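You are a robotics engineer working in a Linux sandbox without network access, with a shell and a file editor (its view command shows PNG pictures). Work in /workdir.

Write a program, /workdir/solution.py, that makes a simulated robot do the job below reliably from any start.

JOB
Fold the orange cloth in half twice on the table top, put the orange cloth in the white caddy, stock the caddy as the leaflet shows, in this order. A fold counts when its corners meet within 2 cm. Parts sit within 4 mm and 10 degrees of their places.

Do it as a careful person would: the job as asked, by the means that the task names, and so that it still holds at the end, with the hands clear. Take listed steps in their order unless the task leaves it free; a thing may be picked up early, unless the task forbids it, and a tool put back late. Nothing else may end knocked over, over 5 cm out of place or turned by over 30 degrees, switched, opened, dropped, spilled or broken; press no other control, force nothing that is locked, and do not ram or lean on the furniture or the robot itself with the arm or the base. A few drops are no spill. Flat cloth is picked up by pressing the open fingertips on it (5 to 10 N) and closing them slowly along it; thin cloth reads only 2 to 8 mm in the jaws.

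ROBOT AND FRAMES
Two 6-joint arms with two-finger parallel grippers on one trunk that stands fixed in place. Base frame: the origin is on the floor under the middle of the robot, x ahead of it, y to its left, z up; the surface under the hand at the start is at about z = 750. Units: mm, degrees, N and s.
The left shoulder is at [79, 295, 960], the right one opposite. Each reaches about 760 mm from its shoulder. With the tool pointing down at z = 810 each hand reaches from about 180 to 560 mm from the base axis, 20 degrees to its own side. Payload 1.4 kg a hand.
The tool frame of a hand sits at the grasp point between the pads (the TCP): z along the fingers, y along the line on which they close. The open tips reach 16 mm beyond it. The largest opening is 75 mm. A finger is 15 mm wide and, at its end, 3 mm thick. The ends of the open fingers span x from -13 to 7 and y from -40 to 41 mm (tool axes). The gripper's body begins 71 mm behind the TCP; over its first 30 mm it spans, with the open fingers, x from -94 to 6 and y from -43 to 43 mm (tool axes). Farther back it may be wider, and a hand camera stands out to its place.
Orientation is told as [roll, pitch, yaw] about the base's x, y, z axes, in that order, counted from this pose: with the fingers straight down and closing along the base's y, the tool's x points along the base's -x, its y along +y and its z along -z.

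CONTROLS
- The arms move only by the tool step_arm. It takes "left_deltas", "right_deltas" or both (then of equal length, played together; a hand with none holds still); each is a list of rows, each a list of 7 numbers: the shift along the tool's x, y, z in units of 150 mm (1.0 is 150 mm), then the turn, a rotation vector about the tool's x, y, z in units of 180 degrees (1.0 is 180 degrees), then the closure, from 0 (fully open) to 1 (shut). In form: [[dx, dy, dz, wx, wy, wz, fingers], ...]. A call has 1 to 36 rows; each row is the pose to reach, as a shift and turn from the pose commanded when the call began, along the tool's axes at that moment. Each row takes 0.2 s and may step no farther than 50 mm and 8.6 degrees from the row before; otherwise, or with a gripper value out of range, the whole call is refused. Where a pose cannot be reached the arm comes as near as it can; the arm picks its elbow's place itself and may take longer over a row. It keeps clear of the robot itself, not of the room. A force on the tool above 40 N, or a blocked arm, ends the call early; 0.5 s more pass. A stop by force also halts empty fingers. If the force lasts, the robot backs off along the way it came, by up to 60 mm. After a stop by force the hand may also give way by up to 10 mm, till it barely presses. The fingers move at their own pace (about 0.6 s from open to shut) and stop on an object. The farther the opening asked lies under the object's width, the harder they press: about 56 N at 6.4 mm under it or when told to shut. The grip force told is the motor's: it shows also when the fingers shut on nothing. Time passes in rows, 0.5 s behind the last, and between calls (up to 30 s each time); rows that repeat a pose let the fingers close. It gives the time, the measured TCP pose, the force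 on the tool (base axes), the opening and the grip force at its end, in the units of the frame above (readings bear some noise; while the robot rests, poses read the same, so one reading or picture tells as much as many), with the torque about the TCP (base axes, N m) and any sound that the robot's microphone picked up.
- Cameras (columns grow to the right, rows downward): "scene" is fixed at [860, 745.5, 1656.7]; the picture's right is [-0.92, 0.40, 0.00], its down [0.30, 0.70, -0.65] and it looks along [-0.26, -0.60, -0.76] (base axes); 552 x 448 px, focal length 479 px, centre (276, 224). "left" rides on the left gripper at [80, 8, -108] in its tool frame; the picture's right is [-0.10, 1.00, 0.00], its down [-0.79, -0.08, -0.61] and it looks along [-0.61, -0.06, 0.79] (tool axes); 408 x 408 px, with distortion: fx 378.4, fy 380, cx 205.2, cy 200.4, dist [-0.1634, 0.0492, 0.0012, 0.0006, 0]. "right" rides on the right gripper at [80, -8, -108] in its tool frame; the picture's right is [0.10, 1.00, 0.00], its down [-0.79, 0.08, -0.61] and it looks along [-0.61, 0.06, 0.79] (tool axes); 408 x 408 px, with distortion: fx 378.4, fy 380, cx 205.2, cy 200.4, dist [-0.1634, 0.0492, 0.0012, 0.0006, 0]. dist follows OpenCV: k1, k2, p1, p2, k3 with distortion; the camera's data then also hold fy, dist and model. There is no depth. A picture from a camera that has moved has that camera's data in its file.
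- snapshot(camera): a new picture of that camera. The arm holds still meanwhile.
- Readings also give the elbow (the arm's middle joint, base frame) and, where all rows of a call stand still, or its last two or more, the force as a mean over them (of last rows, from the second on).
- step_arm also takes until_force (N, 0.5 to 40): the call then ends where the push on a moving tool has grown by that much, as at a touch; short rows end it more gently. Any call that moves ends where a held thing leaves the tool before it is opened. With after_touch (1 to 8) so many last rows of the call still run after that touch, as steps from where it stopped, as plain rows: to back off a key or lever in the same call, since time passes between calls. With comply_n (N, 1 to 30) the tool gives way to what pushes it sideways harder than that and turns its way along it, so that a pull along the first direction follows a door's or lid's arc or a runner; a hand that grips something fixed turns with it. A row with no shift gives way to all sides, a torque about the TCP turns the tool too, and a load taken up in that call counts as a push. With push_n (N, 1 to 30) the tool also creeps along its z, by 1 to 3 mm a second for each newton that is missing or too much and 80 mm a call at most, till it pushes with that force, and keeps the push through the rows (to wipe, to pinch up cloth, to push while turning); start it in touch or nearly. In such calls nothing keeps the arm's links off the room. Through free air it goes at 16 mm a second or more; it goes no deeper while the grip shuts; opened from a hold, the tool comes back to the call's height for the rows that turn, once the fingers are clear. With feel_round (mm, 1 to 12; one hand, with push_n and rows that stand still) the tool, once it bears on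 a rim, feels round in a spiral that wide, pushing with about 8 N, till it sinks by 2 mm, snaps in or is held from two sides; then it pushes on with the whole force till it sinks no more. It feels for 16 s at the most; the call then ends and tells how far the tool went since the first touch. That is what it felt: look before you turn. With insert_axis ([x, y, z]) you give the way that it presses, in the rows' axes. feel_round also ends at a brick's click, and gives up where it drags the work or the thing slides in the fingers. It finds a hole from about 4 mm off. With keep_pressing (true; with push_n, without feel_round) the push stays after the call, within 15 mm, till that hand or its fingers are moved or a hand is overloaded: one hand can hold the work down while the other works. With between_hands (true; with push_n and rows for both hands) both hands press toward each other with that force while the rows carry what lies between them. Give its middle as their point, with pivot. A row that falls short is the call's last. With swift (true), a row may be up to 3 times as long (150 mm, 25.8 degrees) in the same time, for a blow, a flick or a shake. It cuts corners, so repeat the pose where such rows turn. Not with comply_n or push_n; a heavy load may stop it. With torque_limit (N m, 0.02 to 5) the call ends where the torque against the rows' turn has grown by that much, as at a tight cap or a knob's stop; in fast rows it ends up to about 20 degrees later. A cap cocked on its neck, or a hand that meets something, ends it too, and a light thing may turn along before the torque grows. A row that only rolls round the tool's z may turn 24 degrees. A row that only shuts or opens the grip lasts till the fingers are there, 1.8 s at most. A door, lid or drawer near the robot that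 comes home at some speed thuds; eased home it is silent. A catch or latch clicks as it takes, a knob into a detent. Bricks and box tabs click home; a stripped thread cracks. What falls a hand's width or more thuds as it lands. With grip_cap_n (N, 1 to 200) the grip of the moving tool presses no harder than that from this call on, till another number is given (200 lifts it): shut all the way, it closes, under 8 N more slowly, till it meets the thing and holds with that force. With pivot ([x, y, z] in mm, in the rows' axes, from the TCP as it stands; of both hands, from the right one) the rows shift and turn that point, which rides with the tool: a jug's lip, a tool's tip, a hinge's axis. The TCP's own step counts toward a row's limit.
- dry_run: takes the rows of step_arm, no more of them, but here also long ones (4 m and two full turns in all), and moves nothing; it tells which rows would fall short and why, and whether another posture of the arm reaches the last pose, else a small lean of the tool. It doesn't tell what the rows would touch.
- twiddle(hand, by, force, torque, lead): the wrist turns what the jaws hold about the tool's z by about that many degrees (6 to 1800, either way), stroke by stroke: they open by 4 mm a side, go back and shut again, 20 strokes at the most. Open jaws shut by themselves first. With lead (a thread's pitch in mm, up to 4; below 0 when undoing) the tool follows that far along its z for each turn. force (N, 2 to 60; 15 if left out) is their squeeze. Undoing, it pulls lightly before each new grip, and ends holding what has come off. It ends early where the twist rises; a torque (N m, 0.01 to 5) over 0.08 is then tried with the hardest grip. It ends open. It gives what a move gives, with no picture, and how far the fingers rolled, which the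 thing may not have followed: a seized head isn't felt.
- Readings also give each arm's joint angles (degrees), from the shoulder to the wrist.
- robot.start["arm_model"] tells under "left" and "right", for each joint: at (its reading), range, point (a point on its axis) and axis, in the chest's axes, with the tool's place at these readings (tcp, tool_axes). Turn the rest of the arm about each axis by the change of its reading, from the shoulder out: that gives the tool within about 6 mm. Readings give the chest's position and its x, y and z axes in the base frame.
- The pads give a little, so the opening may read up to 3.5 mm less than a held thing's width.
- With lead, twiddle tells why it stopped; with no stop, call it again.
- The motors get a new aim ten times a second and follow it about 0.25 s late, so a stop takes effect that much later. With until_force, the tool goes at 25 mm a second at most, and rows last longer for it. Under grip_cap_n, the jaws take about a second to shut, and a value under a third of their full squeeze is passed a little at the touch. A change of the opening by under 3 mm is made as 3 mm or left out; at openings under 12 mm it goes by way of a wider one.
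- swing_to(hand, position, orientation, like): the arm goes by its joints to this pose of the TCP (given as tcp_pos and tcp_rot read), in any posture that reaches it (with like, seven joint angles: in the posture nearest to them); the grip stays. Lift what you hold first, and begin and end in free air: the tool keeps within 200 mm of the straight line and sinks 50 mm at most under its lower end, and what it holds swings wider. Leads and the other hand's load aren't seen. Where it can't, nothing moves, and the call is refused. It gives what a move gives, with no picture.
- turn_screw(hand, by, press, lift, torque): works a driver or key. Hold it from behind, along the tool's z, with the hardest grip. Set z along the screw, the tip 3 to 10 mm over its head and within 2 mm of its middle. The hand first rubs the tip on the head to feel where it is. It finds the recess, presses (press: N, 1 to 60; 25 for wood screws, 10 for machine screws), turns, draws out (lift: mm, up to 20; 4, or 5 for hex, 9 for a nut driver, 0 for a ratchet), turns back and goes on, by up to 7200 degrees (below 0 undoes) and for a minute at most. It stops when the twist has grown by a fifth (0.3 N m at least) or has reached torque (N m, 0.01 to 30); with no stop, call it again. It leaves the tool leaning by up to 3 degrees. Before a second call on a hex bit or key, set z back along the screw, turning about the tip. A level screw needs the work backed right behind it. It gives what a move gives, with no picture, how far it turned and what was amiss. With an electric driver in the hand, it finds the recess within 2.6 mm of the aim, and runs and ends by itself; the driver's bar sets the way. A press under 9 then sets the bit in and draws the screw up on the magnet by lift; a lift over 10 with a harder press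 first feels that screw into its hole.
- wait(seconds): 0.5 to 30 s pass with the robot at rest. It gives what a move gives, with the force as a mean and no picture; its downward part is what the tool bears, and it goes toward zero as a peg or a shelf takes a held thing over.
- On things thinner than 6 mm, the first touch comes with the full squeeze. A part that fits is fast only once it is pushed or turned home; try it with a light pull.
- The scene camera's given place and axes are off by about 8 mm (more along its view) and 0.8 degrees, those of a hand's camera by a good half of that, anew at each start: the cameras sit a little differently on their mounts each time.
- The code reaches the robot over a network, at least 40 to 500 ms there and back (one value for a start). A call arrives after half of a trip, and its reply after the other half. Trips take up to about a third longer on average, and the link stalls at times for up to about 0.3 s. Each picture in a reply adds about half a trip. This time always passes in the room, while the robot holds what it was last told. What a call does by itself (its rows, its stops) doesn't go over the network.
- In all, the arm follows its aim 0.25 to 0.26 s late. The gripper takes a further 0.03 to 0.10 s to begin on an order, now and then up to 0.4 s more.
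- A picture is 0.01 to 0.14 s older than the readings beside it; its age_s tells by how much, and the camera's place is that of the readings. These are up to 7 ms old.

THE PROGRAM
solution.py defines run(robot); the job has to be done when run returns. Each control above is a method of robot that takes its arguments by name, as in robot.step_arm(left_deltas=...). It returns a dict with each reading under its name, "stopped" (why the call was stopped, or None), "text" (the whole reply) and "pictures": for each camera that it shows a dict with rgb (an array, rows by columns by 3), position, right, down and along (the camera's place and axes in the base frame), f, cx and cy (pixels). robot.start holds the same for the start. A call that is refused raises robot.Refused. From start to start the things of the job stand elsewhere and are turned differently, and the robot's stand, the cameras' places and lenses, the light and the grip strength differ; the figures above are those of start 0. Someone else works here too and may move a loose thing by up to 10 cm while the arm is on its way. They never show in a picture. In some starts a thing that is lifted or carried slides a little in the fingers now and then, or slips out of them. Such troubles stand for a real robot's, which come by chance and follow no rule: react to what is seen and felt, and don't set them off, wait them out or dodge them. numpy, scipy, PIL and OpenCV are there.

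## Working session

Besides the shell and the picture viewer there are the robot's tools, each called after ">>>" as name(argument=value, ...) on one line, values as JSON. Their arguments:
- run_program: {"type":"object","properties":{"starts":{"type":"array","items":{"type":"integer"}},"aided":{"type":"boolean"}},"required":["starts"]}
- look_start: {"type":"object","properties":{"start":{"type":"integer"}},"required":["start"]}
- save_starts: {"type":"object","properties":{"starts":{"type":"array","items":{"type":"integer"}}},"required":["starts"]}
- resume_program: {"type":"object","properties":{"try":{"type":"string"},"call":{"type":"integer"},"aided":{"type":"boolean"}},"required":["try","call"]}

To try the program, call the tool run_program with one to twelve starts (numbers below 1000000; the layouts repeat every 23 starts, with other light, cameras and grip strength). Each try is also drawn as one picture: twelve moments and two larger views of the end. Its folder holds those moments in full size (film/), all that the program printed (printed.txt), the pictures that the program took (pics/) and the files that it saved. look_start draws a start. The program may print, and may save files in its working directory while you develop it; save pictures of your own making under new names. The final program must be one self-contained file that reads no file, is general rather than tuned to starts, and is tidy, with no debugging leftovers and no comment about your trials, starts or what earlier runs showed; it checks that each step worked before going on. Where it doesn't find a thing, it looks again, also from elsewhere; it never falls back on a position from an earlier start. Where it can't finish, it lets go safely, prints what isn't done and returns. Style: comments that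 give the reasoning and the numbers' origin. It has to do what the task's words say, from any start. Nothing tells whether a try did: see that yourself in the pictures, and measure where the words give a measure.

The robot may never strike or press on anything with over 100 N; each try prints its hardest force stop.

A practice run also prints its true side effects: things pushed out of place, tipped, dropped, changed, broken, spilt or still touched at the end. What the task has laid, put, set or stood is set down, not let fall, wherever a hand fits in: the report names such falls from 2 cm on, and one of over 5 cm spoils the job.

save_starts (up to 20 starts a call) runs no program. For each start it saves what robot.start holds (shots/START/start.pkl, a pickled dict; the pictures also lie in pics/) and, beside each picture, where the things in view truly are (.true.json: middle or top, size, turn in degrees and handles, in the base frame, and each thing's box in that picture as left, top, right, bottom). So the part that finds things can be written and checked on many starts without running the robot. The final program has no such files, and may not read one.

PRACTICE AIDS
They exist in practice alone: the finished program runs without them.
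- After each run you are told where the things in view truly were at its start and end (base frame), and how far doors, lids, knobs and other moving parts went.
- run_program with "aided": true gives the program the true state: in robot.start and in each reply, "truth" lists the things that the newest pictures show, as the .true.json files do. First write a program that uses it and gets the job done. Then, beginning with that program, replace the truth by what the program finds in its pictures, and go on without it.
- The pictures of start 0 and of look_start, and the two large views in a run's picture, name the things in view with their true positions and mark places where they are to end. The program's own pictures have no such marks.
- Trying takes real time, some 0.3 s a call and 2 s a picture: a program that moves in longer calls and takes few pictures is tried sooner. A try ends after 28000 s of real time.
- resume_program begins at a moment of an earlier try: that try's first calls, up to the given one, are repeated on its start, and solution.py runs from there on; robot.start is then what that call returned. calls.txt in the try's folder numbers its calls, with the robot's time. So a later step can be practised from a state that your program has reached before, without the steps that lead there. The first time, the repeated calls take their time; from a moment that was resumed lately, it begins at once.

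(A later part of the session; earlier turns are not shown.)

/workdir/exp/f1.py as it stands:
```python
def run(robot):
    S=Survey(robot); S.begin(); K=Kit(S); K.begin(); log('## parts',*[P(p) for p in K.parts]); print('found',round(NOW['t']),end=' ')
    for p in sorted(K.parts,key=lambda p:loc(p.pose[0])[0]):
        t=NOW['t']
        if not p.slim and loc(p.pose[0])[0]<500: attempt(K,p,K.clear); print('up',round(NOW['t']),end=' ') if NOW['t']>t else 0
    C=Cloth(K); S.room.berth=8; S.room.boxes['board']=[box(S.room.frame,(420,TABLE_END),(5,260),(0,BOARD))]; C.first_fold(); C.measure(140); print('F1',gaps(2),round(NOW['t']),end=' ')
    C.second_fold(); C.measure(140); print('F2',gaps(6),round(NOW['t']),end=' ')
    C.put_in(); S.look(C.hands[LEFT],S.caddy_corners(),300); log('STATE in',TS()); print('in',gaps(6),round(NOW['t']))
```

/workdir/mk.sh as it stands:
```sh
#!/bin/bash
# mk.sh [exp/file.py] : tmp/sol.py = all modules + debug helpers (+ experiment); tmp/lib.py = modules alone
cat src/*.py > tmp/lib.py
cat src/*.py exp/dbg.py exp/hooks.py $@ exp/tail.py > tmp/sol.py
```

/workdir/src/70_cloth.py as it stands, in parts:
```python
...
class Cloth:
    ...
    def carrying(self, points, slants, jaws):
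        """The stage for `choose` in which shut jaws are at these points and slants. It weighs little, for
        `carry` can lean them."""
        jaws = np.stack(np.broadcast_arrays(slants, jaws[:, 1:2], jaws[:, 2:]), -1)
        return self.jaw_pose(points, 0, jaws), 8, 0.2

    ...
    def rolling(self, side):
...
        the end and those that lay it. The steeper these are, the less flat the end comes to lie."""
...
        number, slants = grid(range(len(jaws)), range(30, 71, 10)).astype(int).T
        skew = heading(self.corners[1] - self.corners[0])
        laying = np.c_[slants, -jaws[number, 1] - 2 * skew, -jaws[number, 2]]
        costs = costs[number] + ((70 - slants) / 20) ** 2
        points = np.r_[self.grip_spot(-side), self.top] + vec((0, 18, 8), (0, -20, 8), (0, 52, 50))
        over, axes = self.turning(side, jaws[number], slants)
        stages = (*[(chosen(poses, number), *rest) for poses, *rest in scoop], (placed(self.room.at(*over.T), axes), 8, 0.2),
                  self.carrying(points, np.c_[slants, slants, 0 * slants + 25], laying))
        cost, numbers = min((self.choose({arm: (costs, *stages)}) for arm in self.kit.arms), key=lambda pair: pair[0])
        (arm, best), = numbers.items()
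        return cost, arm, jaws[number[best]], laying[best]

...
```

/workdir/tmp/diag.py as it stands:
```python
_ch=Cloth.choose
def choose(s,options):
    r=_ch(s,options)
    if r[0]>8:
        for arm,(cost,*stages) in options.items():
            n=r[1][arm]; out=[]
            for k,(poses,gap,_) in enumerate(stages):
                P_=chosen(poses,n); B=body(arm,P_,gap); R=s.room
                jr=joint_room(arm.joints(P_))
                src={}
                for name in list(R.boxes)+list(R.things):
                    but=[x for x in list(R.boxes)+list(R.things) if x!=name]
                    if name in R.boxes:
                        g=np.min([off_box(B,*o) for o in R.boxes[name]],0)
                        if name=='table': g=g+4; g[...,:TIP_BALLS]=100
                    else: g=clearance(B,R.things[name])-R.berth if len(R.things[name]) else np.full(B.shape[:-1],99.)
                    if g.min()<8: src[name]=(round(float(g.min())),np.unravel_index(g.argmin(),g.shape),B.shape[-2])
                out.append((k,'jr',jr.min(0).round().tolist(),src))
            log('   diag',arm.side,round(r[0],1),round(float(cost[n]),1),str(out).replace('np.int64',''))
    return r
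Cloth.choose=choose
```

```bash
cd /workdir; sed -i 's/return self.jaw_pose(points, 0, jaws), 8, 0.2/return self.jaw_pose(points, 0, jaws), 8, 0.7/; s/It weighs little, for/It weighs less, for/' src/70_cloth.py; ./mk.sh exp/f1.py; for k in 3 7 18 20 21; do python fake.py $k; grep -E "diag|## rolling|contrive" tmp/fk/log.txt | sed 's/array//g; s/  */ /g'| cut -c1-190 | awk '!s[$3 $4 $5 $6 $7 $8 $9]++' | tail -12; done
```

```text
found 12 s 3.0 3.0 F1 [242, 246] 111 s 6.0 F2 [242, 246, 249, 216, 338, 334] 175 s 12.0 in [242, 246, 249, 216, 338, 334] 215
3 time 215 cpu 6.2
 12.2 c6 ## rolling 0.2 1 left [ 35. -10. -1.] [70. 10. 1.] 0.6s
 59.5 c29 contrive {'r': (([365., 139., 105.]), ([-15., 1., -3.]), 0.0)}
 59.5 c29 contrive {'r': (([365., 149., 102.]), ([-14., 1., -2.]), 0.0)}
 59.5 c29 contrive {'r': (([365., 120., 95.]), ([-24., 3., -7.]), 0.0)}
 64.4 c30 contrive {'r': (([365., 86., 81.]), ([7., 0., 1.]), 0.0)}
 69.4 c36 contrive {'r': (([367., 54., 65.]), ([7., 1., 1.]), 0.0)}
 71.9 c39 contrive {'r': (([365., 120., 95.]), ([7., 0., 1.]), 0.0)}
 75.8 c40 contrive {'r': (([366., 54., 68.]), ([5., 1., 1.]), 0.0)}
 80.8 c46 contrive {'r': (([367., 55., 65.]), ([6., 1., 1.]), 0.0)}
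 95.3 c59 contrive {'r': (([367., 57., 56.]), ([8., 1., 2.]), 0.0)}
 133.1 c79 ## rolling 0.1 1 left [ 40. -10. -1.] [70. 17. 1.] 0.7s
 201.4 c118 contrive {'l': (([-16., 195., 138.]), ([ 5., -0., -0.]), 0.0)}
found 12 s 3.0 3.0 F1 [242, 245] 118 s 6.0 F2 [242, 245, 248, 215, 338, 334] 191 s 12.0 in [242, 245, 248, 215, 338, 334] 232
7 time 232 cpu 6.7
 72.6 c36 contrive {'r': (([368., 56., 68.]), ([12., 1., 2.]), 0.0)}
 72.6 c36 contrive {'r': (([368., 81., 76.]), ([21., 2., 5.]), 0.0)}
 75.3 c39 contrive {'r': (([368., 102., 84.]), ([18., 2., 4.]), 0.0)}
 75.3 c39 contrive {'l': (([165., 120., 95.]), ([-6., 0., -1.]), 0.0), 'r': (([367., 120., 95.]), ([31., 5., 11.]), 0.0)}
 80.0 c40 contrive {'r': (([369., 87., 79.]), ([-8., 1., -3.]), 0.0)}
 80.0 c40 contrive {'r': (([368., 55., 68.]), ([-4., 9., -5.]), 0.0)}
 85.4 c46 contrive {'r': (([368., 56., 68.]), ([11., 1., 2.]), 0.0)}
 85.4 c46 contrive {'r': (([368., 81., 76.]), ([22., 2., 5.]), 0.0)}
 92.4 c50 contrive {'r': (([369., 87., 79.]), ([-9., 1., -3.]), 0.0)}
 92.4 c50 contrive {'r': (([368., 55., 68.]), ([-5., 9., -5.]), 0.0)}
 146.3 c79 ## rolling 21.3 1 left [ 40. -10. -1.] [70. 17. 1.] 0.7s
 174.5 c89 contrive {'l': (([164., 49., 67.]), ([13., -1., -3.]), 0.0)}
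found 13 up 37 s 3.0 3.0 F1 [243, 246] 132 s 6.0 F2 [243, 246, 248, 215, 338, 334] 198 s 12.0 in [243, 246, 248, 215, 338, 334] 242
18 time 242 cpu 5.7
 37.0 c22 ## rolling 31.8 -1 left [45. 10. 1.] [ 30. -10. -1.] 0.7s
 37.0 c22 ## rolling 2.6 1 left [ 25. -10. -1.] [60. 10. 1.] 0.7s
 76.3 c43 contrive {'r': (([365., -12., 45.]), ([-5., 0., -1.]), 0.0)}
 157.7 c95 ## rolling 9.1 1 left [ 30. -10. -1.] [60. 17. 1.] 0.7s
 169.6 c102 contrive {'l': (([226., 32., 99.]), ([ 6., 1., 13.]), 0.0)}
found 14 up 42 up 64 s 3.0 3.0 F1 [242, 246] 168 s 6.0 F2 [242, 246, 248, 215, 338, 334] 242 s 12.0 in [242, 246, 248, 215, 338, 334] 284
20 time 284 cpu 7.0
 150.5 c91 contrive {'r': (([366., 53., 50.]), ([6., 1., 1.]), 0.0)}
 201.9 c111 ## rolling 84.1 -1 left [30. 40. 1.] [ 30. -47. -1.] 0.7s
 213.0 c118 contrive {'l': (([193., 0., 66.]), ([-7., 1., -1.]), 0.0)}
 213.0 c118 contrive {'l': (([226., 7., 87.]), ([-15., 4., -5.]), 0.0)}
 213.0 c118 contrive {'l': (([265., 19., 99.]), ([-2., 9., -4.]), 0.0)}
 213.0 c118 contrive {'l': (([303., 32., 99.]), ([ 7., 2., -6.]), 0.0)}
 222.2 c120 contrive {'l': (([361., 45., 62.]), ([ 10., -4., -10.]), 0.0)}
 226.2 c122 contrive {'l': (([361., 49., 67.]), ([ 6., -7., -5.]), 0.0)}
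 228.4 c124 contrive {'l': (([346., 37., 67.]), ([12., -2., -2.]), 0.0)}
 229.8 c126 contrive {'l': (([367., 29., 39.]), ([33., -4., -7.]), 0.0)}
 229.8 c126 contrive {'l': (([369., 0., 20.]), ([38., -2., -6.]), 0.0)}
 233.1 c127 contrive {'l': (([369., 0., 20.]), ([38., -3., -5.]), 0.0)}
found 14 up 41 s 3.0 3.0 F1 [242, 245] 153 s 6.0 F2 [242, 245, 248, 216, 338, 334] 226 s 12.0 in [242, 245, 248, 216, 338, 334] 268
21 time 268 cpu 6.4
 41.1 c23 ## rolling 41.9 -1 left [35. 40. 1.] [ 30. -40. -1.] 0.7s
 41.1 c23 ## rolling 61.2 1 left [ 35. -40. -1.] [40. 40. 1.] 0.7s
 123.1 c67 contrive {'r': (([365., 178., 180.]), ([ 5., -0., -0.]), 0.0)}
 186.5 c97 ## rolling 55.7 -1 left [30. 40. 1.] [ 30. -47. -1.] 0.7s
 197.6 c104 contrive {'l': (([193., 0., 66.]), ([-7., 1., -1.]), 0.0)}
 197.6 c104 contrive {'l': (([226., 7., 87.]), ([-15., 4., -5.]), 0.0)}
 197.6 c104 contrive {'l': (([265., 19., 99.]), ([-2., 9., -4.]), 0.0)}
 197.6 c104 contrive {'l': (([303., 32., 99.]), ([ 7., 2., -6.]), 0.0)}
 206.8 c106 contrive {'l': (([361., 45., 62.]), ([-10., -5., -12.]), 0.0)}
 210.6 c108 contrive {'l': (([361., 49., 67.]), ([-9., -0., 1.]), 0.0)}
 215.2 c112 contrive {'l': (([369., 0., 20.]), ([-2., -9., 0.]), 0.0)}
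```

```bash
cd /workdir; sed -i 's/axes), 8, 0.2),/axes), 8, 0.04),/' src/70_cloth.py; ./mk.sh tmp/diag.py exp/f1.py; for k in 7 17 18 20 21; do python fake.py $k; awk '/## lay/{f=1} f||/## rolling/' tmp/fk/log.txt | grep -E "diag left|## rolling|contrive"  | sed 's/array//g; s/  */ /g'| cut -c1-490 | awk '!s[$3 $4 $5 $6 $7 $8 $9]++' | tail -14; done
```

```text
found 12 s 3.0 3.0 F1 [242, 245] 118 s 6.0 F2 [242, 245, 248, 215, 338, 334] 191 s 12.0 in [242, 245, 248, 215, 338, 334] 232
7 time 232 cpu 6.2
 12.2 c6 ## rolling 2.5 -1 left [40. 20. 1.] [ 40. -20. -1.] 0.7s
 12.2 c6 ## rolling 0.5 1 left [ 35. -10. -1.] [70. 10. 1.] 0.6s
 146.3 c79 diag left 18.8 0.6 [(0, 'jr', [117.0, 86.0, 19.0, 57.0, 74.0, 8.0], {}), (1, 'jr', [119.0, 98.0, 19.0, 60.0, 74.0, 8.0], {}), (2, 'jr', [123.0, 69.0, 23.0, -7.0, 11.0, 9.0], {}), (3, 'jr', [113.0, 61.0, 36.0, 34.0, 29.0, 83.0], {})]
 146.3 c79 ## rolling 18.8 1 left [35. 0. -1.] [60. 7. 1.] 0.7s
 161.8 c86 contrive {'l': (([265., 20., 99.]), ([8., 1., 8.]), 0.0)}
 161.8 c86 contrive {'l': (([226., 32., 99.]), ([17., 3., 29.]), 0.0)}
 161.8 c86 contrive {'l': (([193., 44., 88.]), ([26., 3., 49.]), 0.0)}
found 14 up 36 s 3.0 3.0 F1 [242, 246] 133 s 6.0 F2 [242, 246, 248, 215, 337, 334] 198 s 12.0 in [242, 246, 248, 215, 337, 334] 238
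17 time 238 cpu 5.5
 36.2 c22 ## rolling 4.2 -1 right [40. 20. 1.] [ 30. -20. -1.] 0.7s
 36.2 c22 ## rolling 3.5 1 right [ 30. -10. -1.] [40. 10. 1.] 0.7s
 153.7 c95 diag left 521.9 0.3 [(0, 'jr', [66.0, 46.0, 28.0, 38.0, 45.0, 93.0], {'beam': (7, ((1), (51)), 67)}), (1, 'jr', [67.0, 47.0, 31.0, 49.0, 45.0, 95.0], {}), (2, 'jr', [67.0, 66.0, 34.0, -3.0, 20.0, 53.0], {'beam': (-11, ((3), (60)), 67)}), (3, 'jr', [80.0, 76.0, 15.0, 18.0, 45.0, -9.0], {'beam': (-32, ((1), (51)), 67)})]
 153.7 c95 ## rolling 3.9 1 right [ 35. -10. -1.] [40. 17. 1.] 0.7s
 178.4 c106 contrive {'r': (([164., 49., 67.]), ([11., 0., 2.]), 0.0)}
found 13 up 37 s 3.0 3.0 F1 [243, 246] 132 s 6.0 F2 [243, 246, 248, 215, 338, 334] 198 s 12.0 in [243, 246, 248, 215, 338, 334] 242
18 time 242 cpu 5.6
 37.0 c22 ## rolling 28.2 -1 left [45. 10. 1.] [ 30. -10. -1.] 0.7s
 37.0 c22 ## rolling 2.1 1 left [ 25. -10. -1.] [60. 10. 1.] 0.6s
 157.7 c95 diag left 8.3 1.1 [(0, 'jr', [78.0, 87.0, 36.0, 75.0, 70.0, 43.0], {'beam': (4, ((1), (53)), 67)}), (1, 'jr', [78.0, 91.0, 36.0, 76.0, 70.0, 44.0], {'beam': (3, ((0), (53)), 67)}), (2, 'jr', [89.0, 82.0, 15.0, 4.0, 42.0, 47.0], {}), (3, 'jr', [129.0, 70.0, 53.0, 46.0, 30.0, 70.0], {})]
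 157.7 c95 ## rolling 8.3 1 left [ 30. -10. -1.] [60. 17. 1.] 0.7s
 169.6 c102 contrive {'l': (([226., 32., 99.]), ([ 6., 1., 13.]), 0.0)}
found 14 up 42 up 64 s 3.0 3.0 F1 [242, 246] 168 s 6.0 F2 [242, 246, 248, 215, 338, 334] 240 s 12.0 in [242, 246, 248, 215, 338, 334] 282
20 time 282 cpu 7.1
 201.9 c111 diag left 27.0 4.7 [(0, 'jr', [79.0, 72.0, 57.0, 40.0, 45.0, 100.0], {}), (1, 'jr', [79.0, 74.0, 57.0, 54.0, 45.0, 104.0], {}), (2, 'jr', [80.0, 53.0, -2.0, 68.0, 44.0, 81.0], {'beam': (-38, ((2), (58)), 67), 'turrets': (-20, ((3), (60)), 67)}), (3, 'jr', [86.0, 81.0, 41.0, 51.0, 43.0, 82.0], {'beam': (8, ((1), (51)), 67), 'board': (1, ((0), (31)), 67), 'water bottle': (8, ((0), (59)), 67)})]
 201.9 c111 ## rolling 27.0 -1 left [35. 30. 1.] [ 30. -37. -1.] 0.7s
 213.2 c118 contrive {'l': (([172., -1., 38.]), ([-7., 0., -1.]), 0.0)}
 213.2 c118 contrive {'l': (([193., 0., 66.]), ([-21., 1., -4.]), 0.0)}
 213.2 c118 contrive {'l': (([226., 7., 87.]), ([-40., 1., -8.]), 0.0)}
 213.2 c118 contrive {'l': (([265., 19., 99.]), ([-50., -0., -8.]), 0.0)}
 213.2 c118 contrive {'l': (([303., 32., 99.]), ([-53., -0., -15.]), 0.0)}
 213.2 c118 contrive {'l': (([336., 44., 88.]), ([-49., -2., -30.]), 0.1)}
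 220.7 c119 contrive {'l': (([359., 45., 62.]), ([-45., -2., -75.]), 0.3)}
 223.1 c121 contrive {'l': (([359., 49., 67.]), ([-57., -4., -75.]), 2.2)}
 224.9 c123 contrive {'l': (([344., 37., 67.]), ([-51., 0., -81.]), 4.7)}
 226.9 c125 contrive {'l': (([365., 29., 39.]), ([-43., -4., -91.]), 0.6)}
 226.9 c125 contrive {'l': (([367., 0., 20.]), ([-40., 1., -85.]), 20.0)}
 254.6 c142 diag left 26.1 1.1 [(0, 'jr', [92.0, 89.0, 17.0, 72.0, 45.0, 74.0], {'beam': (-4, ((1), (51)), 67)}), (1, 'jr', [92.0, 91.0, 18.0, 72.0, 45.0, 78.0], {'beam': (-5, ((0), (51)), 67)}), (2, 'jr', [107.0, 80.0, 27.0, 37.0, 84.0, 5.0], {'caddy': (6, ((2), (17)), 67)})]
found 14 up 41 s 3.0 3.0 F1 [242, 245] 153 s 6.0 F2 [242, 245, 248, 216, 338, 334] 226 s 12.0 in [242, 245, 248, 216, 338, 334] 268
21 time 268 cpu 6.1
 41.1 c23 ## rolling 15.6 -1 left [35. 30. 1.] [ 30. -30. -1.] 0.7s
 41.1 c23 ## rolling 20.7 1 left [ 25. -30. -1.] [40. 30. 1.] 0.7s
 186.5 c97 diag left 26.8 4.7 [(0, 'jr', [79.0, 72.0, 57.0, 40.0, 45.0, 100.0], {}), (1, 'jr', [79.0, 74.0, 57.0, 54.0, 45.0, 104.0], {}), (2, 'jr', [80.0, 53.0, -2.0, 68.0, 44.0, 81.0], {'beam': (-38, ((2), (58)), 67), 'turrets': (-20, ((3), (60)), 67)}), (3, 'jr', [86.0, 81.0, 41.0, 51.0, 43.0, 82.0], {'beam': (8, ((1), (51)), 67), 'board': (1, ((0), (31)), 67)})]
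 186.5 c97 ## rolling 26.8 -1 left [35. 30. 1.] [ 30. -37. -1.] 0.7s
 197.8 c104 contrive {'l': (([172., -1., 38.]), ([-7., 0., -1.]), 0.0)}
 197.8 c104 contrive {'l': (([193., 0., 66.]), ([-21., 1., -4.]), 0.0)}
 197.8 c104 contrive {'l': (([226., 7., 87.]), ([-40., 1., -8.]), 0.0)}
 197.8 c104 contrive {'l': (([265., 19., 99.]), ([-50., -0., -8.]), 0.0)}
 197.8 c104 contrive {'l': (([303., 32., 99.]), ([-53., -0., -15.]), 0.0)}
 197.8 c104 contrive {'l': (([336., 44., 88.]), ([-49., -2., -30.]), 0.1)}
 205.3 c105 contrive {'l': (([359., 45., 62.]), ([-39., 4., -68.]), 0.4)}
 241.0 c128 diag left 26.1 1.1 [(0, 'jr', [92.0, 89.0, 17.0, 72.0, 45.0, 74.0], {'beam': (-4, ((1), (51)), 67)}), (1, 'jr', [92.0, 91.0, 18.0, 72.0, 45.0, 78.0], {'beam': (-5, ((0), (51)), 67)}), (2, 'jr', [107.0, 80.0, 27.0, 37.0, 84.0, 5.0], {'caddy': (6, ((2), (17)), 67)})]
```

```bash
cd /workdir; wc -l src/*.py exp/*.py; cat mk.sh; cat src/70_cloth.py
```

```text
   172 src/10_geometry.py
   216 src/20_arm.py
   192 src/25_shape.py
   150 src/30_view.py
   132 src/40_caddy.py
   258 src/50_survey.py
   244 src/60_parts.py
   399 src/65_kit.py
   497 src/70_cloth.py
   235 src/80_stock.py
    26 exp/base0.py
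    75 exp/base1.py
    77 exp/c2.py
   115 exp/cl.py
    73 exp/common.py
    31 exp/d1.py
    52 exp/dbg.py
    20 exp/e1.py
    40 exp/e10.py
    31 exp/e11.py
     5 exp/e12.py
    27 exp/e13.py
    12 exp/e14.py
    21 exp/e2.py
    39 exp/e3.py
    63 exp/e4.py
    72 exp/e5.py
    21 exp/e6.py
    29 exp/e7.py
    36 exp/e8.py
    31 exp/e9.py
     8 exp/f1.py
    55 exp/fakes.py
    72 exp/hooks.py
    24 exp/o1.py
    32 exp/r1.py
    15 exp/s1.py
     8 exp/tail.py
     1 exp/v.py
  3606 total
#!/bin/bash
# mk.sh [exp/file.py] : tmp/sol.py = all modules + debug helpers (+ experiment); tmp/lib.py = modules alone
cat src/*.py > tmp/lib.py
cat src/*.py exp/dbg.py exp/hooks.py $@ exp/tail.py > tmp/sol.py


# ------------------------------------------------------------------ seeing the cloth

CLOTH, LAYER = 246.0, 6.0    # its side and its thickness
LEFT, RIGHT, NEAR, FAR = -1, 1, -1, 1


def cloth_rim(view, room, top):
    """The outline of a cloth that is `top` high: points (x, y) in the room's frame, and their outward normals."""
    mask = cv2.morphologyEx(orange(view) * view.clear, cv2.MORPH_OPEN, np.ones((3, 3)))
    mask = cv2.morphologyEx(mask, cv2.MORPH_CLOSE, np.ones((5, 5))).astype(np.uint8)
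    contours = cv2.findContours(mask, cv2.RETR_EXTERNAL, cv2.CHAIN_APPROX_NONE)[0]
    rim = [np.zeros((0, 4))]

    def outward(points):
        return unit(np.roll(points, -5, 0) - np.roll(points, 5, 0)) @ vec((0, 1), (-1, 0))

    for contour in contours:
        if cv2.contourArea(contour) > max(300, 0.2 * max(map(cv2.contourArea, contours))):
            spots = contour[:, 0] + 0.5 * outward(contour[:, 0].astype(float))
            # The camera sees the foot of an edge that faces it, and the top of one that faces away.
            foot, brink = [room.local(view.on_level(spots, TABLE_Z + z))[:, :2] for z in (2, top - 2)]
            normals = -outward(foot)
            facing = (normals * (room.local(view.pose[0])[:2] - foot)).sum(1) > 0
            rim.append(np.c_[np.where(facing[:, None], foot, brink), normals][view.shows(spots + 4 * outward(spots))])
    return np.hsplit(np.vstack(rim), 2)


def cloth_corner(rim, side, end=NEAR):
    """Where a side's edge and the near or far edge of an outline meet, or None."""
    points, normals = rim
    if len(points) < 30:
        return None
    tip = points[(points @ (side, end)).argmax()]
    lines = []
    for out in ((0, end), (side, 0)):
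        on = points[(normals @ out > 0.8) & (abs(norm(points - tip) - 29) < 25)]
        if len(on) < 10 or norm(np.ptp(on, axis=0)) < 14:
            return None
        lines.append(cv2.fitLine(on.astype(np.float32), cv2.DIST_HUBER, 0.7, 0.01, 0.001).reshape(2, 2))
    (a, on_a), (b, on_b) = lines
    if abs(a @ b) > 0.6:
        return None
    corner = on_a + a * np.linalg.solve(np.c_[a, -b], on_b - on_a)[0]
    return corner.astype(float) if norm(corner - tip) < 20 else None


def along_rim(rim, corner, distance, reach):
    """The point on the line of an outline's near edge at `distance` to the right of a corner, or None. The
    line is fitted to what lies within `reach` of that corner."""
    offsets = rim[0][rim[1][:, 1] < -0.8] - corner
    offsets = offsets[(abs(offsets[:, 1]) < 0.35 * abs(offsets[:, 0]) + 3) & (norm(offsets) < reach)]
    if len(offsets) < 20 or np.ptp(offsets[:, 0]) < 40:
        return None
    way = cv2.fitLine(offsets.astype(np.float32), cv2.DIST_HUBER, 0.7, 0.01, 0.001)[:2, 0]
    return corner + distance * way * np.sign(way[0])


# ------------------------------------------------------------------ folding the cloth

# Pinched up from the flat, the cloth comes with a pleat of any depth, too uncertain for corners that are to
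# meet. So it is slid a little over the table's edge and taken by its faces. A finger needs 13 mm of it;
# from 20 mm on, it droops.
OVERHANG = 16.0
INSET = 22.0    # mm from a corner to the fingers that hold it
PRESS = 4.0     # N on the cloth, to slide it
CLOTH_LEFT = CADDY_HALF + 17    # where its left edge is to be: beside the caddy, far from the parts


class Cloth:
    """Both folds bring the corners to the table's near edge, where a hand can take them again.
    A hand's `jaws` are (slant, lean, camera): see `axes`."""

    def __init__(self, kit):
        self.kit, self.survey, self.room = kit, kit.survey, kit.room
        self.hands = {LEFT: self.survey.arms["left"], RIGHT: self.survey.arms["right"]}
        self.layers = 1
        self.open_side = None    # where all four corners lie after the second fold
        self.corners = vec((CLOTH_LEFT, 0), (CLOTH_LEFT + CLOTH, 0))    # the near ones, left and right
        self.outline = None    # as last measured
        self.hooks = {}    # by arm: the held corner from the fingertips, as the cloth lay when it was taken
        self.turned_side = None    # the end that the second fold turns over

    @property
    def top(self):
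        return self.layers * LAYER

    @property
    def overhang(self):
        """Of two layers the upper one lies a little farther in, and must overhang too."""
        return OVERHANG + 3 * (self.layers == 2)

    def corner(self, side):
        return self.corners[(side + 1) // 2]

    def grip_spot(self, side):
        """Where the near edge is taken. Four layers hang straight only if held near the middle."""
        return self.corner(side) + unit(self.corner(-side) - self.corner(side)) * (45 if self.layers == 4 else INSET)

    def tip(self, arm):
        return self.room.local(fingertips(arm))

    def past(self, view):
        """A view without the parts and the other hand."""
        other = self.room.other(self.survey.arms[view.side])
        return view.without(np.vstack([self.kit.balls(), body(other, other.pose, other.gap)]))

    def rim(self, view):
        return cloth_rim(self.past(view), self.room, self.top)

    def near_corners(self, rim):
        """By side, those that an outline shows. The second crease is a wide loop and makes no corner."""
        sides = (LEFT, RIGHT) if self.layers < 4 else (self.open_side,)
        seen = {side: corner for side in sides if (corner := cloth_corner(rim, side)) is not None}
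        if self.layers == 4 and seen:
            seen[-self.open_side] = along_rim(rim, seen[self.open_side], -self.open_side * CLOTH / 2, 80)
        return {side: corner for side, corner in seen.items() if corner is not None}

    def measure(self, depth=60):
        """Looks for the near corners and the outline up to `depth` mm in. It looks from before the edge,
        where the lowest layer, whose height is known, makes the outline."""
        width = CLOTH / (2 if self.layers == 4 else 1)
        aims, found, views = self.corners, {}, []
        for attempt in range(6):
            points = self.room.at(*(aims[:, None] + grid((-20, 20), (-10, depth))).reshape(-1, 2).T)
            arms = sorted(self.kit.arms, key=lambda arm: norm(points.mean(0) - TURRET[arm.side]))
            self.room.park(arms[1])
            views.append(self.survey.look(arms[0], points, 130 + 0.85 * width + 40 * attempt, earlier=views,
                                          slope=unit(self.room.frame[1] @ (0, 0.1 * self.layers, -1))))
            self.survey.see_edge(views[-1])
            rim = self.rim(views[-1])
            found.update(self.near_corners(rim))
            if len(found) == 2 and abs(norm(found[RIGHT] - found[LEFT]) - width) < 25 + 10 * attempt:
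                self.corners, self.outline = vec(found[LEFT], found[RIGHT]), rim[0]
                return
            # Look again where the cloth was seen, or farther along.
            aims = vec(*np.percentile(rim[0], (3, 97), axis=0)) if len(rim[0]) else aims + (150 * (-1) ** attempt, 50)
            aims[:, 1] = aims[:, 1].min()
        raise Trouble("the cloth's corners were not found")

    def has_moved(self, arm):
        """Whether a new picture misses the outline where it was."""
        view = self.past(self.survey.picture(arm))
        view.clear = cv2.erode(view.clear, np.ones((15, 15)), borderValue=0)
        old = self.outline[self.outline[:, 1] > 0]    # what overhangs may droop, and looks different from each side
        old = old[view.shows(view.project(self.room.at(*old.T)))][::3]
        new = np.vstack([self.rim(self.survey.update(view))[0], (0, 0)])
        return len(old) > 10 and np.median(norm(old[:, None] - new).min(1)) > 12 + self.top / 2

    def choose(self, options):
        """For one arm or both: of many ways, those that suit best together. An arm's ways are given as their
        costs and their stages, each stage as (poses by way and moment, gap, weight). Returns the total cost
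        and the ways' numbers by arm."""
        best, balls, costs = {}, [], []
        for arm, (cost, *stages) in options.items():
            for poses, _, weight in stages:
                rooms = joint_room(arm.joints(poses))
                cost = cost + weight * (np.maximum(20 - rooms, 0) ** 2 / 500 + np.maximum(6 - rooms, 0) ** 2).sum((1, 2))
            tried = np.argsort(cost)[:250]
            for poses, gap, weight in stages:
                cost[tried] += weight * self.room.strain(arm, chosen(poses, tried), gap, (self.room.other(arm).side,)).sum(1) / 3
            best[arm] = tried[np.argsort(cost[tried])[:25]]
            balls.append(np.hstack([body(arm, chosen(poses, best[arm]), gap)[..., len(FINGER_BALLS):, :] for poses, gap, _ in stages]))
            costs.append(cost[best[arm]])
        total = costs[0]
        if len(options) == 2:
            total = costs[0][:, None] + costs[1] + [(crowding(one, balls[1]) ** 2).sum((1, 2)) / 3 for one in balls[0]]
        return total.min(), {arm: best[arm][i] for arm, i in zip(best, np.unravel_index(total.argmin(), total.shape))}

    def approach(self, poses, openings):
        if len(poses) == 1:
            self.room.park(self.room.other(next(iter(poses))))
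        for number, arm in enumerate(sorted(poses, key=lambda arm: apart(arm.pose, poses[arm])[0])):
            self.room.travel(arm, poses[arm], opening=openings[arm], ask=number == 0)

    def drag(self, starts, ends):
        """Presses shut fingertips on the cloth at one or two places, and slides these to their ends."""
        turns = grid(range(-60, 61, 30), range(-10, 31, 10), range(-105, 106, 15))

        def option(arm, i):
            points = self.room.at(*vec(starts[i], starts[i], ends[i]).T, self.top + vec(35, -4, -4))
            axes = tool(arm.bearing(points[1]) + turns[:, 0], turns[:, 1], turns[:, 2])
            return (turns[:, 1] / 25) ** 2 + (turns[:, 0] / 100) ** 2, (placed(points, axes[:, None]), 0, 1)

        teams = [self.kit.arms] if len(starts) == 2 else [[arm] for arm in self.kit.arms]
        teams = [{arm: option(arm, i) for i, arm in enumerate(team)} for team in teams]
        (_, numbers), team = min(((self.choose(team), team) for team in teams), key=lambda pair: pair[0][0])
        hovers, presses = [{arm: chosen(team[arm][1][0], (numbers[arm], moment)) for arm in team} for moment in (0, 1)]
        self.approach(hovers, dict.fromkeys(team, 0))
        if any(self.has_moved(arm) for arm in team):
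            return
        glide({arm: [shifted(pose, 12 * Z), pose, arm.leaning(pose, FINGERTIPS, -PRESS * Z)]
               for arm, pose in presses.items()}, 45, free=False)
        shifts = {arm: self.room.at(*end) - self.room.at(*start) for arm, start, end in zip(team, starts, ends)}
        goals = {arm: fingertips(arm) + shift for arm, shift in shifts.items()}
        # The soft arm lags by 10 to 20 mm. It is led on bit by bit, as too much overhang cannot be undone.
        glide({arm: [arm.leaning(placed(goals[arm], presses[arm][1]), FINGERTIPS, PRESS * (0.2 * unit(shift) - Z))]
               for arm, shift in shifts.items()}, 45, free=False)
        inward = self.room.frame[1][:, 1]
        for _ in range(6):
            rests = {arm: at_height(goals[arm] - fingertips(arm), 0) for arm in team}
            if max(abs(rest @ inward) for rest in rests.values()) < 1.6:
                break
            glide({arm: [shifted(arm.pose, 0.7 * rest + np.clip(rest @ inward, -1.5, 1.5) * inward)]
                   for arm, rest in rests.items()}, 30, free=False, onward=True)
        glide({arm: [arm.leaning(arm.pose, FINGERTIPS, -PRESS * Z)] for arm in team}, 60, free=False)
        glide({arm: [shifted(arm.pose, 10 * Z), shifted(arm.pose, 60 * Z)] for arm in team}, 70)

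    def bring(self, sides):
        """Slides the cloth until it overhangs the edge at the sides that are to be taken."""
        taken = np.isin((LEFT, RIGHT), sides)
        for attempt in range(7):
            self.measure()
            along, width = unit(self.corners[1] - self.corners[0]), norm(self.corners[1] - self.corners[0])
            if self.layers == 4:    # one hand is all that fits
                shares, goals = vec(0.5), self.corners - (0, self.grip_spot(*sides)[1] + OVERHANG)
            else:
                shares, goals = vec(0.15, 0.85), np.c_[CLOTH_LEFT + vec(0, width), np.where(taken, -self.overhang, -4)]
            off, slacks = abs(goals - self.corners), np.where(taken, 3.5, 10)
            if (off[:, 1] < slacks + 0.5 * attempt).all() and off[:, 0].mean() < 10 + 5 * attempt:
                return
            starts, ends = [corners[0] + np.outer(shares, corners[1] - corners[0]) for corners in (self.corners, goals)]
            inward = np.maximum(16 - np.minimum(starts, ends)[:, 1:], 25)    # the fingers stay over the table
            self.drag(starts + inward * (-along[1], along[0]), ends + inward * (0, 1))
        raise Trouble("the cloth could not be slid to the table's edge")

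    def axes(self, jaws):
        """Tool axes with one finger above the other: they point into the table, `slant` degrees from the
        vertical, and `lean` to the right along their pads. The `camera` is on that side of them."""
        slant, lean, camera = np.moveaxis(np.asarray(jaws, float), -1, 0)
        return self.room.frame[1] @ about(X, slant) @ about(-Y, lean) @ about(Z, 90 + 90 * camera) @ FINGERS_DOWN

    def jaw_pose(self, points, gaps, jaws):
        """The poses that bring the lower fingertip to points in the room's frame."""
        axes = self.axes(jaws)
        anchors = FINGERTIPS + (np.asarray(jaws)[..., 2] * gaps / 2)[..., None] * Y
        return placed(carried(self.room.frame, points), axes, anchors)

    @property
    def headroom(self):
        """How high the upper finger stays: the creases are loops, and raise the layers near them."""
        return 1.25 * self.top + 7

    def scoop_way(self, side, slant):
        """Rows (x, y, z, gap) for the lower fingertip: from above, down past the overhang, in under it, up, and
< truncated lines 292-306 >
...sts, [(self.jaw_pose(way[..., :3], way[..., 3], jaws[:, None]), 55, 1),
                             (self.jaw_pose(way[:, -1:, :3], 4, jaws[:, None]), 4, 1)]

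    def carrying(self, points, slants, jaws):
        """The stage for `choose` in which shut jaws are at these points and slants. It weighs less, for
        `carry` can lean them."""
        jaws = np.stack(np.broadcast_arrays(slants, jaws[:, 1:2], jaws[:, 2:]), -1)
        return self.jaw_pose(points, 0, jaws), 8, 0.7

    def trace(self, ways, jaws, speed, free=True):
        """Takes each lower fingertip through its rows (x, y, z, gap), the fingers in step with the arm."""
        spans = np.max([np.maximum(norm(np.diff(way[:, :3], axis=0)), abs(np.diff(way[:, 3])) / 3) for way in ways.values()], 0)
        marks = np.r_[0, np.cumsum(np.ceil(spans / (0.2 * speed)))]
        where = np.r_[1:marks[-1] + 1, marks[-1]]
        paths, openings = {}, {}
        for arm, way in ways.items():
            rows = np.stack([np.interp(where, marks, column) for column in way.T], 1)
            paths[arm] = list(zip(*self.jaw_pose(rows[:, :3], rows[:, 3], jaws[arm])))
            openings[arm] = np.interp(where - 1, marks, way[:, 3])    # the arm follows a row later than they do
        return drive(paths, free, openings=openings)

    def scoop(self, takes):
        """Takes the near edge by its faces; `takes` gives (side, jaws) by arm. Returns whether all are held."""
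        jaws = {arm: one for arm, (_, one) in takes.items()}

        def ways():
            return {arm: self.scoop_way(side, one[0]) for arm, (side, one) in takes.items()}

        self.approach({arm: self.jaw_pose(way[0, :3], way[0, 3], jaws[arm]) for arm, way in ways().items()},
                      {arm: way[0, 3] for arm, way in ways().items()})
        for arm, (side, _) in takes.items():
            view, before = self.survey.picture(arm), self.grip_spot(side)
            self.survey.see_edge(view, 8, 1)
            seen = self.near_corners(self.rim(view))
            if side not in seen and self.has_moved(arm):
                return False
            for one in seen if self.layers == 4 else {side} & set(seen):
                self.corner(one)[:] = seen[one]
            if (abs(self.grip_spot(side) - (before[0], -self.overhang)) > (25, 8)).any():
                return False
        stopped = (self.trace({arm: way[:3] for arm, way in ways().items()}, jaws, 80)
                   or self.trace({arm: way[2:] for arm, way in ways().items()}, jaws, 35))
        if not stopped:
            self.trace({arm: np.vstack([way[-1], way[-1] * (1, 1, 1, 0) + (0, 0, 2, 0)]) for arm, way in ways().items()},
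                       jaws, 30, free=False)
            grip({arm: [0, 0] for arm in takes}, grip_cap_n=200)
        # Squeezed, a layer reads 2 to 3 mm. Much more is a turned corner or the table.
        if not stopped and all(0.3 < arm.gap / self.top < 0.5 + 2 / self.top for arm in takes):
            for arm, (side, _) in takes.items():
                self.hooks[arm] = vec(self.corner(side)[0], self.grip_spot(side)[1]) - self.tip(arm)[:2]
                arm.load = vec((*FINGERTIPS, 3))
            return True
        self.trace({arm: np.vstack([np.r_[self.tip(arm), arm.gap], way[-1:0:-1]]) for arm, way in ways().items()}, jaws, 50)
        return False

    def carry(self, wishes, speed):
        """Takes the holding hands' fingertips through (point, axes) by arm, leaning them where they must."""
        like, ways = {arm: arm.pose for arm in self.hooks}, {arm: [] for arm in self.hooks}
        last = {arm: (fingertips(arm), arm.pose[1]) for arm in self.hooks}
        for wish in wishes:
            wish = {arm: (self.room.at(*point), axes) for arm, (point, axes) in wish.items()}
            steps = int(max(apart(last[arm], wish[arm])[0] for arm in wish) / 45) + 1
            for step in range(1, steps + 1):
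                like = self.room.contrive({arm: blend(last[arm], wish[arm], step / steps) for arm in wish}, 4, like)
                for arm, pose in like.items():
                    ways[arm].append(pose)
            last = wish
        stopped = glide(ways, speed)
        if stopped or min(arm.gap for arm in ways) < 1:
            raise Trouble(f"the cloth could not be carried: {stopped or 'it slipped out'}")

    def rim_below(self, arm, camera):
        """The outline of what lies under a hand that holds the cloth, which hides all beyond its lower finger."""
        view = self.survey.picture(arm)
        self.survey.see_edge(view, 8, 1)
        a, b = view.project(carried(arm.pose, vec((0, 16 * camera, 200), (0, 16 * camera, -20))))
        beside = (np.dstack(np.meshgrid(*map(np.arange, view.size))) - a) @ vec(b[1] - a[1], a[0] - b[0]) * camera > 0
        view.clear = view.clear * beside
        return self.rim(view)

    def let_go(self, jaws):
        """Draws the lower fingers out from under the laid edge; wide open, the upper ones stay off it."""
        rows = vec((0, 0, 0, 0), (0, -4, 2, 20), (0, -16, 3, 48), (0, -38, 5, 48), (0, -52, 50, 48))
        ways = {arm: np.r_[self.tip(arm), arm.gap] + rows for arm in self.hooks}
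        for arm in self.hooks:
            arm.load = NO_LOAD
        self.hooks = {}
        self.trace(ways, jaws, 45, free=False)

    def above(self, takes, corners, middle, inward, up, slant=None):
        """A wish for `carry`: the held corners that far toward the middle, inward and up from the lying ones.
        `takes` gives by arm the side of its lying corner and its jaws."""
        return {arm: (np.r_[corners[side] + (-side * (abs(self.hooks[arm][0]) + middle), inward - self.hooks[arm][1]), self.top + up],
                      self.axes((slant or jaws[0], *jaws[1:]))) for arm, (side, jaws) in takes.items()}

    def seek(self, takes, expected, looks):
        """The lying corners by side, as far as they are seen from the `looks` above their expected places."""
        seen = {}
        for look in looks:
            self.carry([self.above(takes, expected | seen, *look)], 70)
            rims = {side: self.rim_below(arm, jaws[2]) for arm, (side, jaws) in takes.items()}
            for side, rim in rims.items():
                corner = cloth_corner(rim, side)
                if corner is not None and norm(corner - expected[side]) < 55:
                    seen[side] = corner
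            if len(seen) == 1 < len(takes):    # the other one lies along the edge
                (side, corner), = seen.items()
                corner = along_rim([*map(np.vstack, zip(*rims.values()))], corner, -side * (CLOTH - 5), CLOTH)
                seen.update({} if corner is None else {-side: corner})
            if len(seen) == len(takes):
                break
        return seen

    def lay(self, takes, corners, way):
        """Brings the held corners down on the lying ones and lets go."""
        self.carry([self.above(takes, corners, *row) for row in way], 45)
        self.carry([self.above(takes, corners, *way[-1])], 45)    # the soft arm may have stayed short
        self.let_go({arm: jaws for arm, (_, jaws) in takes.items()})
        self.layers *= 2
        for side, place in corners.items():
            self.corner(side)[:] = place

    def first_fold(self):
        """The far corners are out of the hands' reach. So the cloth is lifted by its near ones and trailed
        onto the table, its far corners ending at the edge; then the held ones are brought back onto them."""
        # Rows (y, z, slant). Hung clear of the table, the cloth comes up over the edge taut and straight.
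        way = vec((-12, 45, 27), (-45, 235, 27), (-45, 110, 27), (30, 100, 27), (100, 100, 27), (178, 110, 27),
                  (120, 95, 27), (60, 68, 20), (22, 15, 27))
        self.turned_side = min((LEFT, RIGHT), key=lambda side: self.rolling(side)[0])
        for _ in range(4):
            self.bring((LEFT, RIGHT))
            options, choices = {}, {}
            for side, arm in self.hands.items():
                jaws, costs, scoop = self.scooping(side)
                points = np.c_[np.full(len(way), self.grip_spot(side)[0]), way[:, :2]]
                choices[arm], options[arm] = jaws, (costs, *scoop, self.carrying(points[2:], way[2:, 2], jaws))
            numbers = self.choose(options)[1]
            if self.scoop({arm: (side, choices[arm][numbers[arm]]) for side, arm in self.hands.items()}):
                break
        else:
            raise Trouble("the cloth's corners could not be taken")
        takes = {arm: (side, np.r_[27, choices[arm][numbers[arm], 1:]]) for side, arm in self.hands.items()}
        xs = {side: self.tip(arm)[0] - side for side, arm in self.hands.items()}
        higher, expected = dict.fromkeys(xs, 0), {side: vec(self.corner(side)[0], 0) for side in xs}

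        def trail(rows, speed):
            self.carry([{arm: ((xs[side], y, z + higher[side] * (y > 150)), self.axes(jaws))
                         for arm, (side, jaws) in takes.items()} for y, z, _ in rows], speed)

        trail(way[:1], 60)
        trail(way[1:3], 110)
        trail(way[3:7], 85)
        for again in (True, True, False):
            seen = self.seek(takes, expected, [(0, 42, 62, 9), (0, 18, 50, 9), (0, 68, 70, 9)])
            # A corner that still overhangs droops, and looks nearer to the edge than it is: it is drawn farther in.
            ys = {side: seen[side][1] if side in seen else -20 for side in xs}
            if min(ys.values()) > -8 or not again:
                break
            higher = {side: higher[side] + np.clip(1.2 * (10 - ys[side]), 0, 35) for side in xs}
            trail(way[[6, 5, 6]], 85)
        # Let go, the upper layer falls some 9 mm outward. Turning an end over will shift its two layers by 13 mm
        # inward and by 8 mm along; about half of that is laid in now the other way.
        aims = {side: corner + (4 * self.turned_side, 6 * (side == self.turned_side)) for side, corner in (expected | seen).items()}
        self.lay(takes, aims, [(0, 12, 22), (0, 9, 6)])

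    def turning(self, side, jaws, slants):
        """The fingertips' points, and the axes for these jaws and laying slants, that turn this side's end over.
        The hand turns with the cloth and only bends it; a twist would swing the lying half round."""
        shares = np.arange(1, 7) / 8
        start, end = np.r_[self.grip_spot(side) + (0, OVERHANG), 8], np.r_[self.grip_spot(-side) + (0, OVERHANG), 40]
        # The fingers go round the crease, a little within the length of the end that they hold.
        points = start + np.outer(0.5 - 0.5 * np.cos(np.pi * shares), end - start) + np.outer(np.sin(np.pi * shares), 75 * Z)
        points[:, 1] += (0, 0, 5, 15, 25, 35)
        rolled = self.room.frame[1] @ about(Y, -side * 180 * shares) @ self.room.frame[1].T
        bent = jaws[..., None, :] + (180 - slants - jaws[..., 0])[..., None, None] * shares[:, None] * X
        return points, rolled @ self.axes(bent)

    def rolling(self, side):
        """Plans to turn the end at this side over onto the other. Returns the cost, the arm, the jaws that take
        the end and those that lay it. The steeper these are, the less flat the end comes to lie."""
        jaws, costs, scoop = self.scooping(side, (-side,))    # the camera passes under the hand
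        number, slants = grid(range(len(jaws)), range(30, 71, 10)).astype(int).T
        skew = heading(self.corners[1] - self.corners[0])
        laying = np.c_[slants, -jaws[number, 1] - 2 * skew, -jaws[number, 2]]
        costs = costs[number] + ((70 - slants) / 20) ** 2
        points = np.r_[self.grip_spot(-side), self.top] + vec((0, 18, 8), (0, -20, 8), (0, 52, 50))
        over, axes = self.turning(side, jaws[number], slants)
        stages = (*[(chosen(poses, number), *rest) for poses, *rest in scoop], (placed(self.room.at(*over.T), axes), 8, 0.04),
                  self.carrying(points, np.c_[slants, slants, 0 * slants + 25], laying))
        cost, numbers = min((self.choose({arm: (costs, *stages)}) for arm in self.kit.arms), key=lambda pair: pair[0])
        (arm, best), = numbers.items()
        return cost, arm, jaws[number[best]], laying[best]

    def second_fold(self):
        """One hand takes an end by its two corners and turns it over onto the other end."""
        side = self.turned_side
        for _ in range(4):
            self.bring((side,))
            _, arm, jaws, laying = self.rolling(side)
            if self.scoop({arm: (side, jaws)}):
                break
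        else:
            raise Trouble("the folded cloth's end could not be taken")
        self.carry([{arm: wish} for wish in zip(*self.turning(side, jaws, laying[0]))], 75)
        # The end's far corner hangs down and sticks where it first touches. So the end is carried 38 mm too far
        # inward, and trailed back into place.
        takes, expected = {arm: (-side, laying)}, {-side: self.corner(-side) - (8 * side, 0)}
        seen = self.seek(takes, expected, [(10, 38, 50, 25), (10, 42, 55, 10), (25, 30, 55, 15)])
        self.lay(takes, expected | seen, [(4, 22, 27, (laying[0] + 25) / 2), (2, -2 - max(45 - laying[0], 0) / 3, 8)])
        self.corner(side)[:] = self.corner(-side) + (side * CLOTH / 2, 0)
        self.open_side = -side

    def put_in(self):
        """Takes the folded cloth by its near edge and lays it in the caddy's tray."""
        side = self.open_side
        # It is laid 10 mm short of the block, which leaves the finger room to come out; in the tray's
        # middle if a hand reaches that. Rows (x, y, z, slant) from there: it is trailed back into place.
        places = self.room.local(carried(self.survey.caddy, grid(vec(0, 20, 40) + 16 * side, [BLOCK_FRONT - 118], [TRAY_FLOOR + 12])))
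        way = vec((0, 45, 122, 45), (0, 45, 80, 45), (0, 28, 38, 45), (0, 0, 0, 45), (0, -42, 2, 45))
        for _ in range(4):
            self.bring((side,))
            jaws, costs, scoop = self.scooping(side)
            number, place = grid(range(len(jaws)), range(len(places))).astype(int).T
            stages = (*[(chosen(poses, number), *rest) for poses, *rest in scoop],
                      self.carrying(places[place, None] + way[2:, :3], way[2:, 3], jaws[number]))
            (arm, best), = min((self.choose({arm: (costs[number] + 0.3 * place, *stages)}) for arm in self.kit.arms),
                               key=lambda pair: pair[0])[1].items()
            jaws, place = jaws[number[best]], places[place[best]]
            if self.scoop({arm: (side, jaws)}):
                break
        else:
            raise Trouble("the folded cloth could not be taken")
        x, laying = self.tip(arm)[0], np.r_[way[-1, 3], jaws[1:]]
        self.carry([{arm: (point, self.axes(jaws))} for point in ((x, 0, 35), (x, 10, 135))], 70)
        for rows, speed in ((way[:1], 110), (way[1:-1], 55)):
            self.carry([{arm: (place + row[:3], self.axes(laying))} for row in rows], speed)
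        self.let_go({arm: laying})
```

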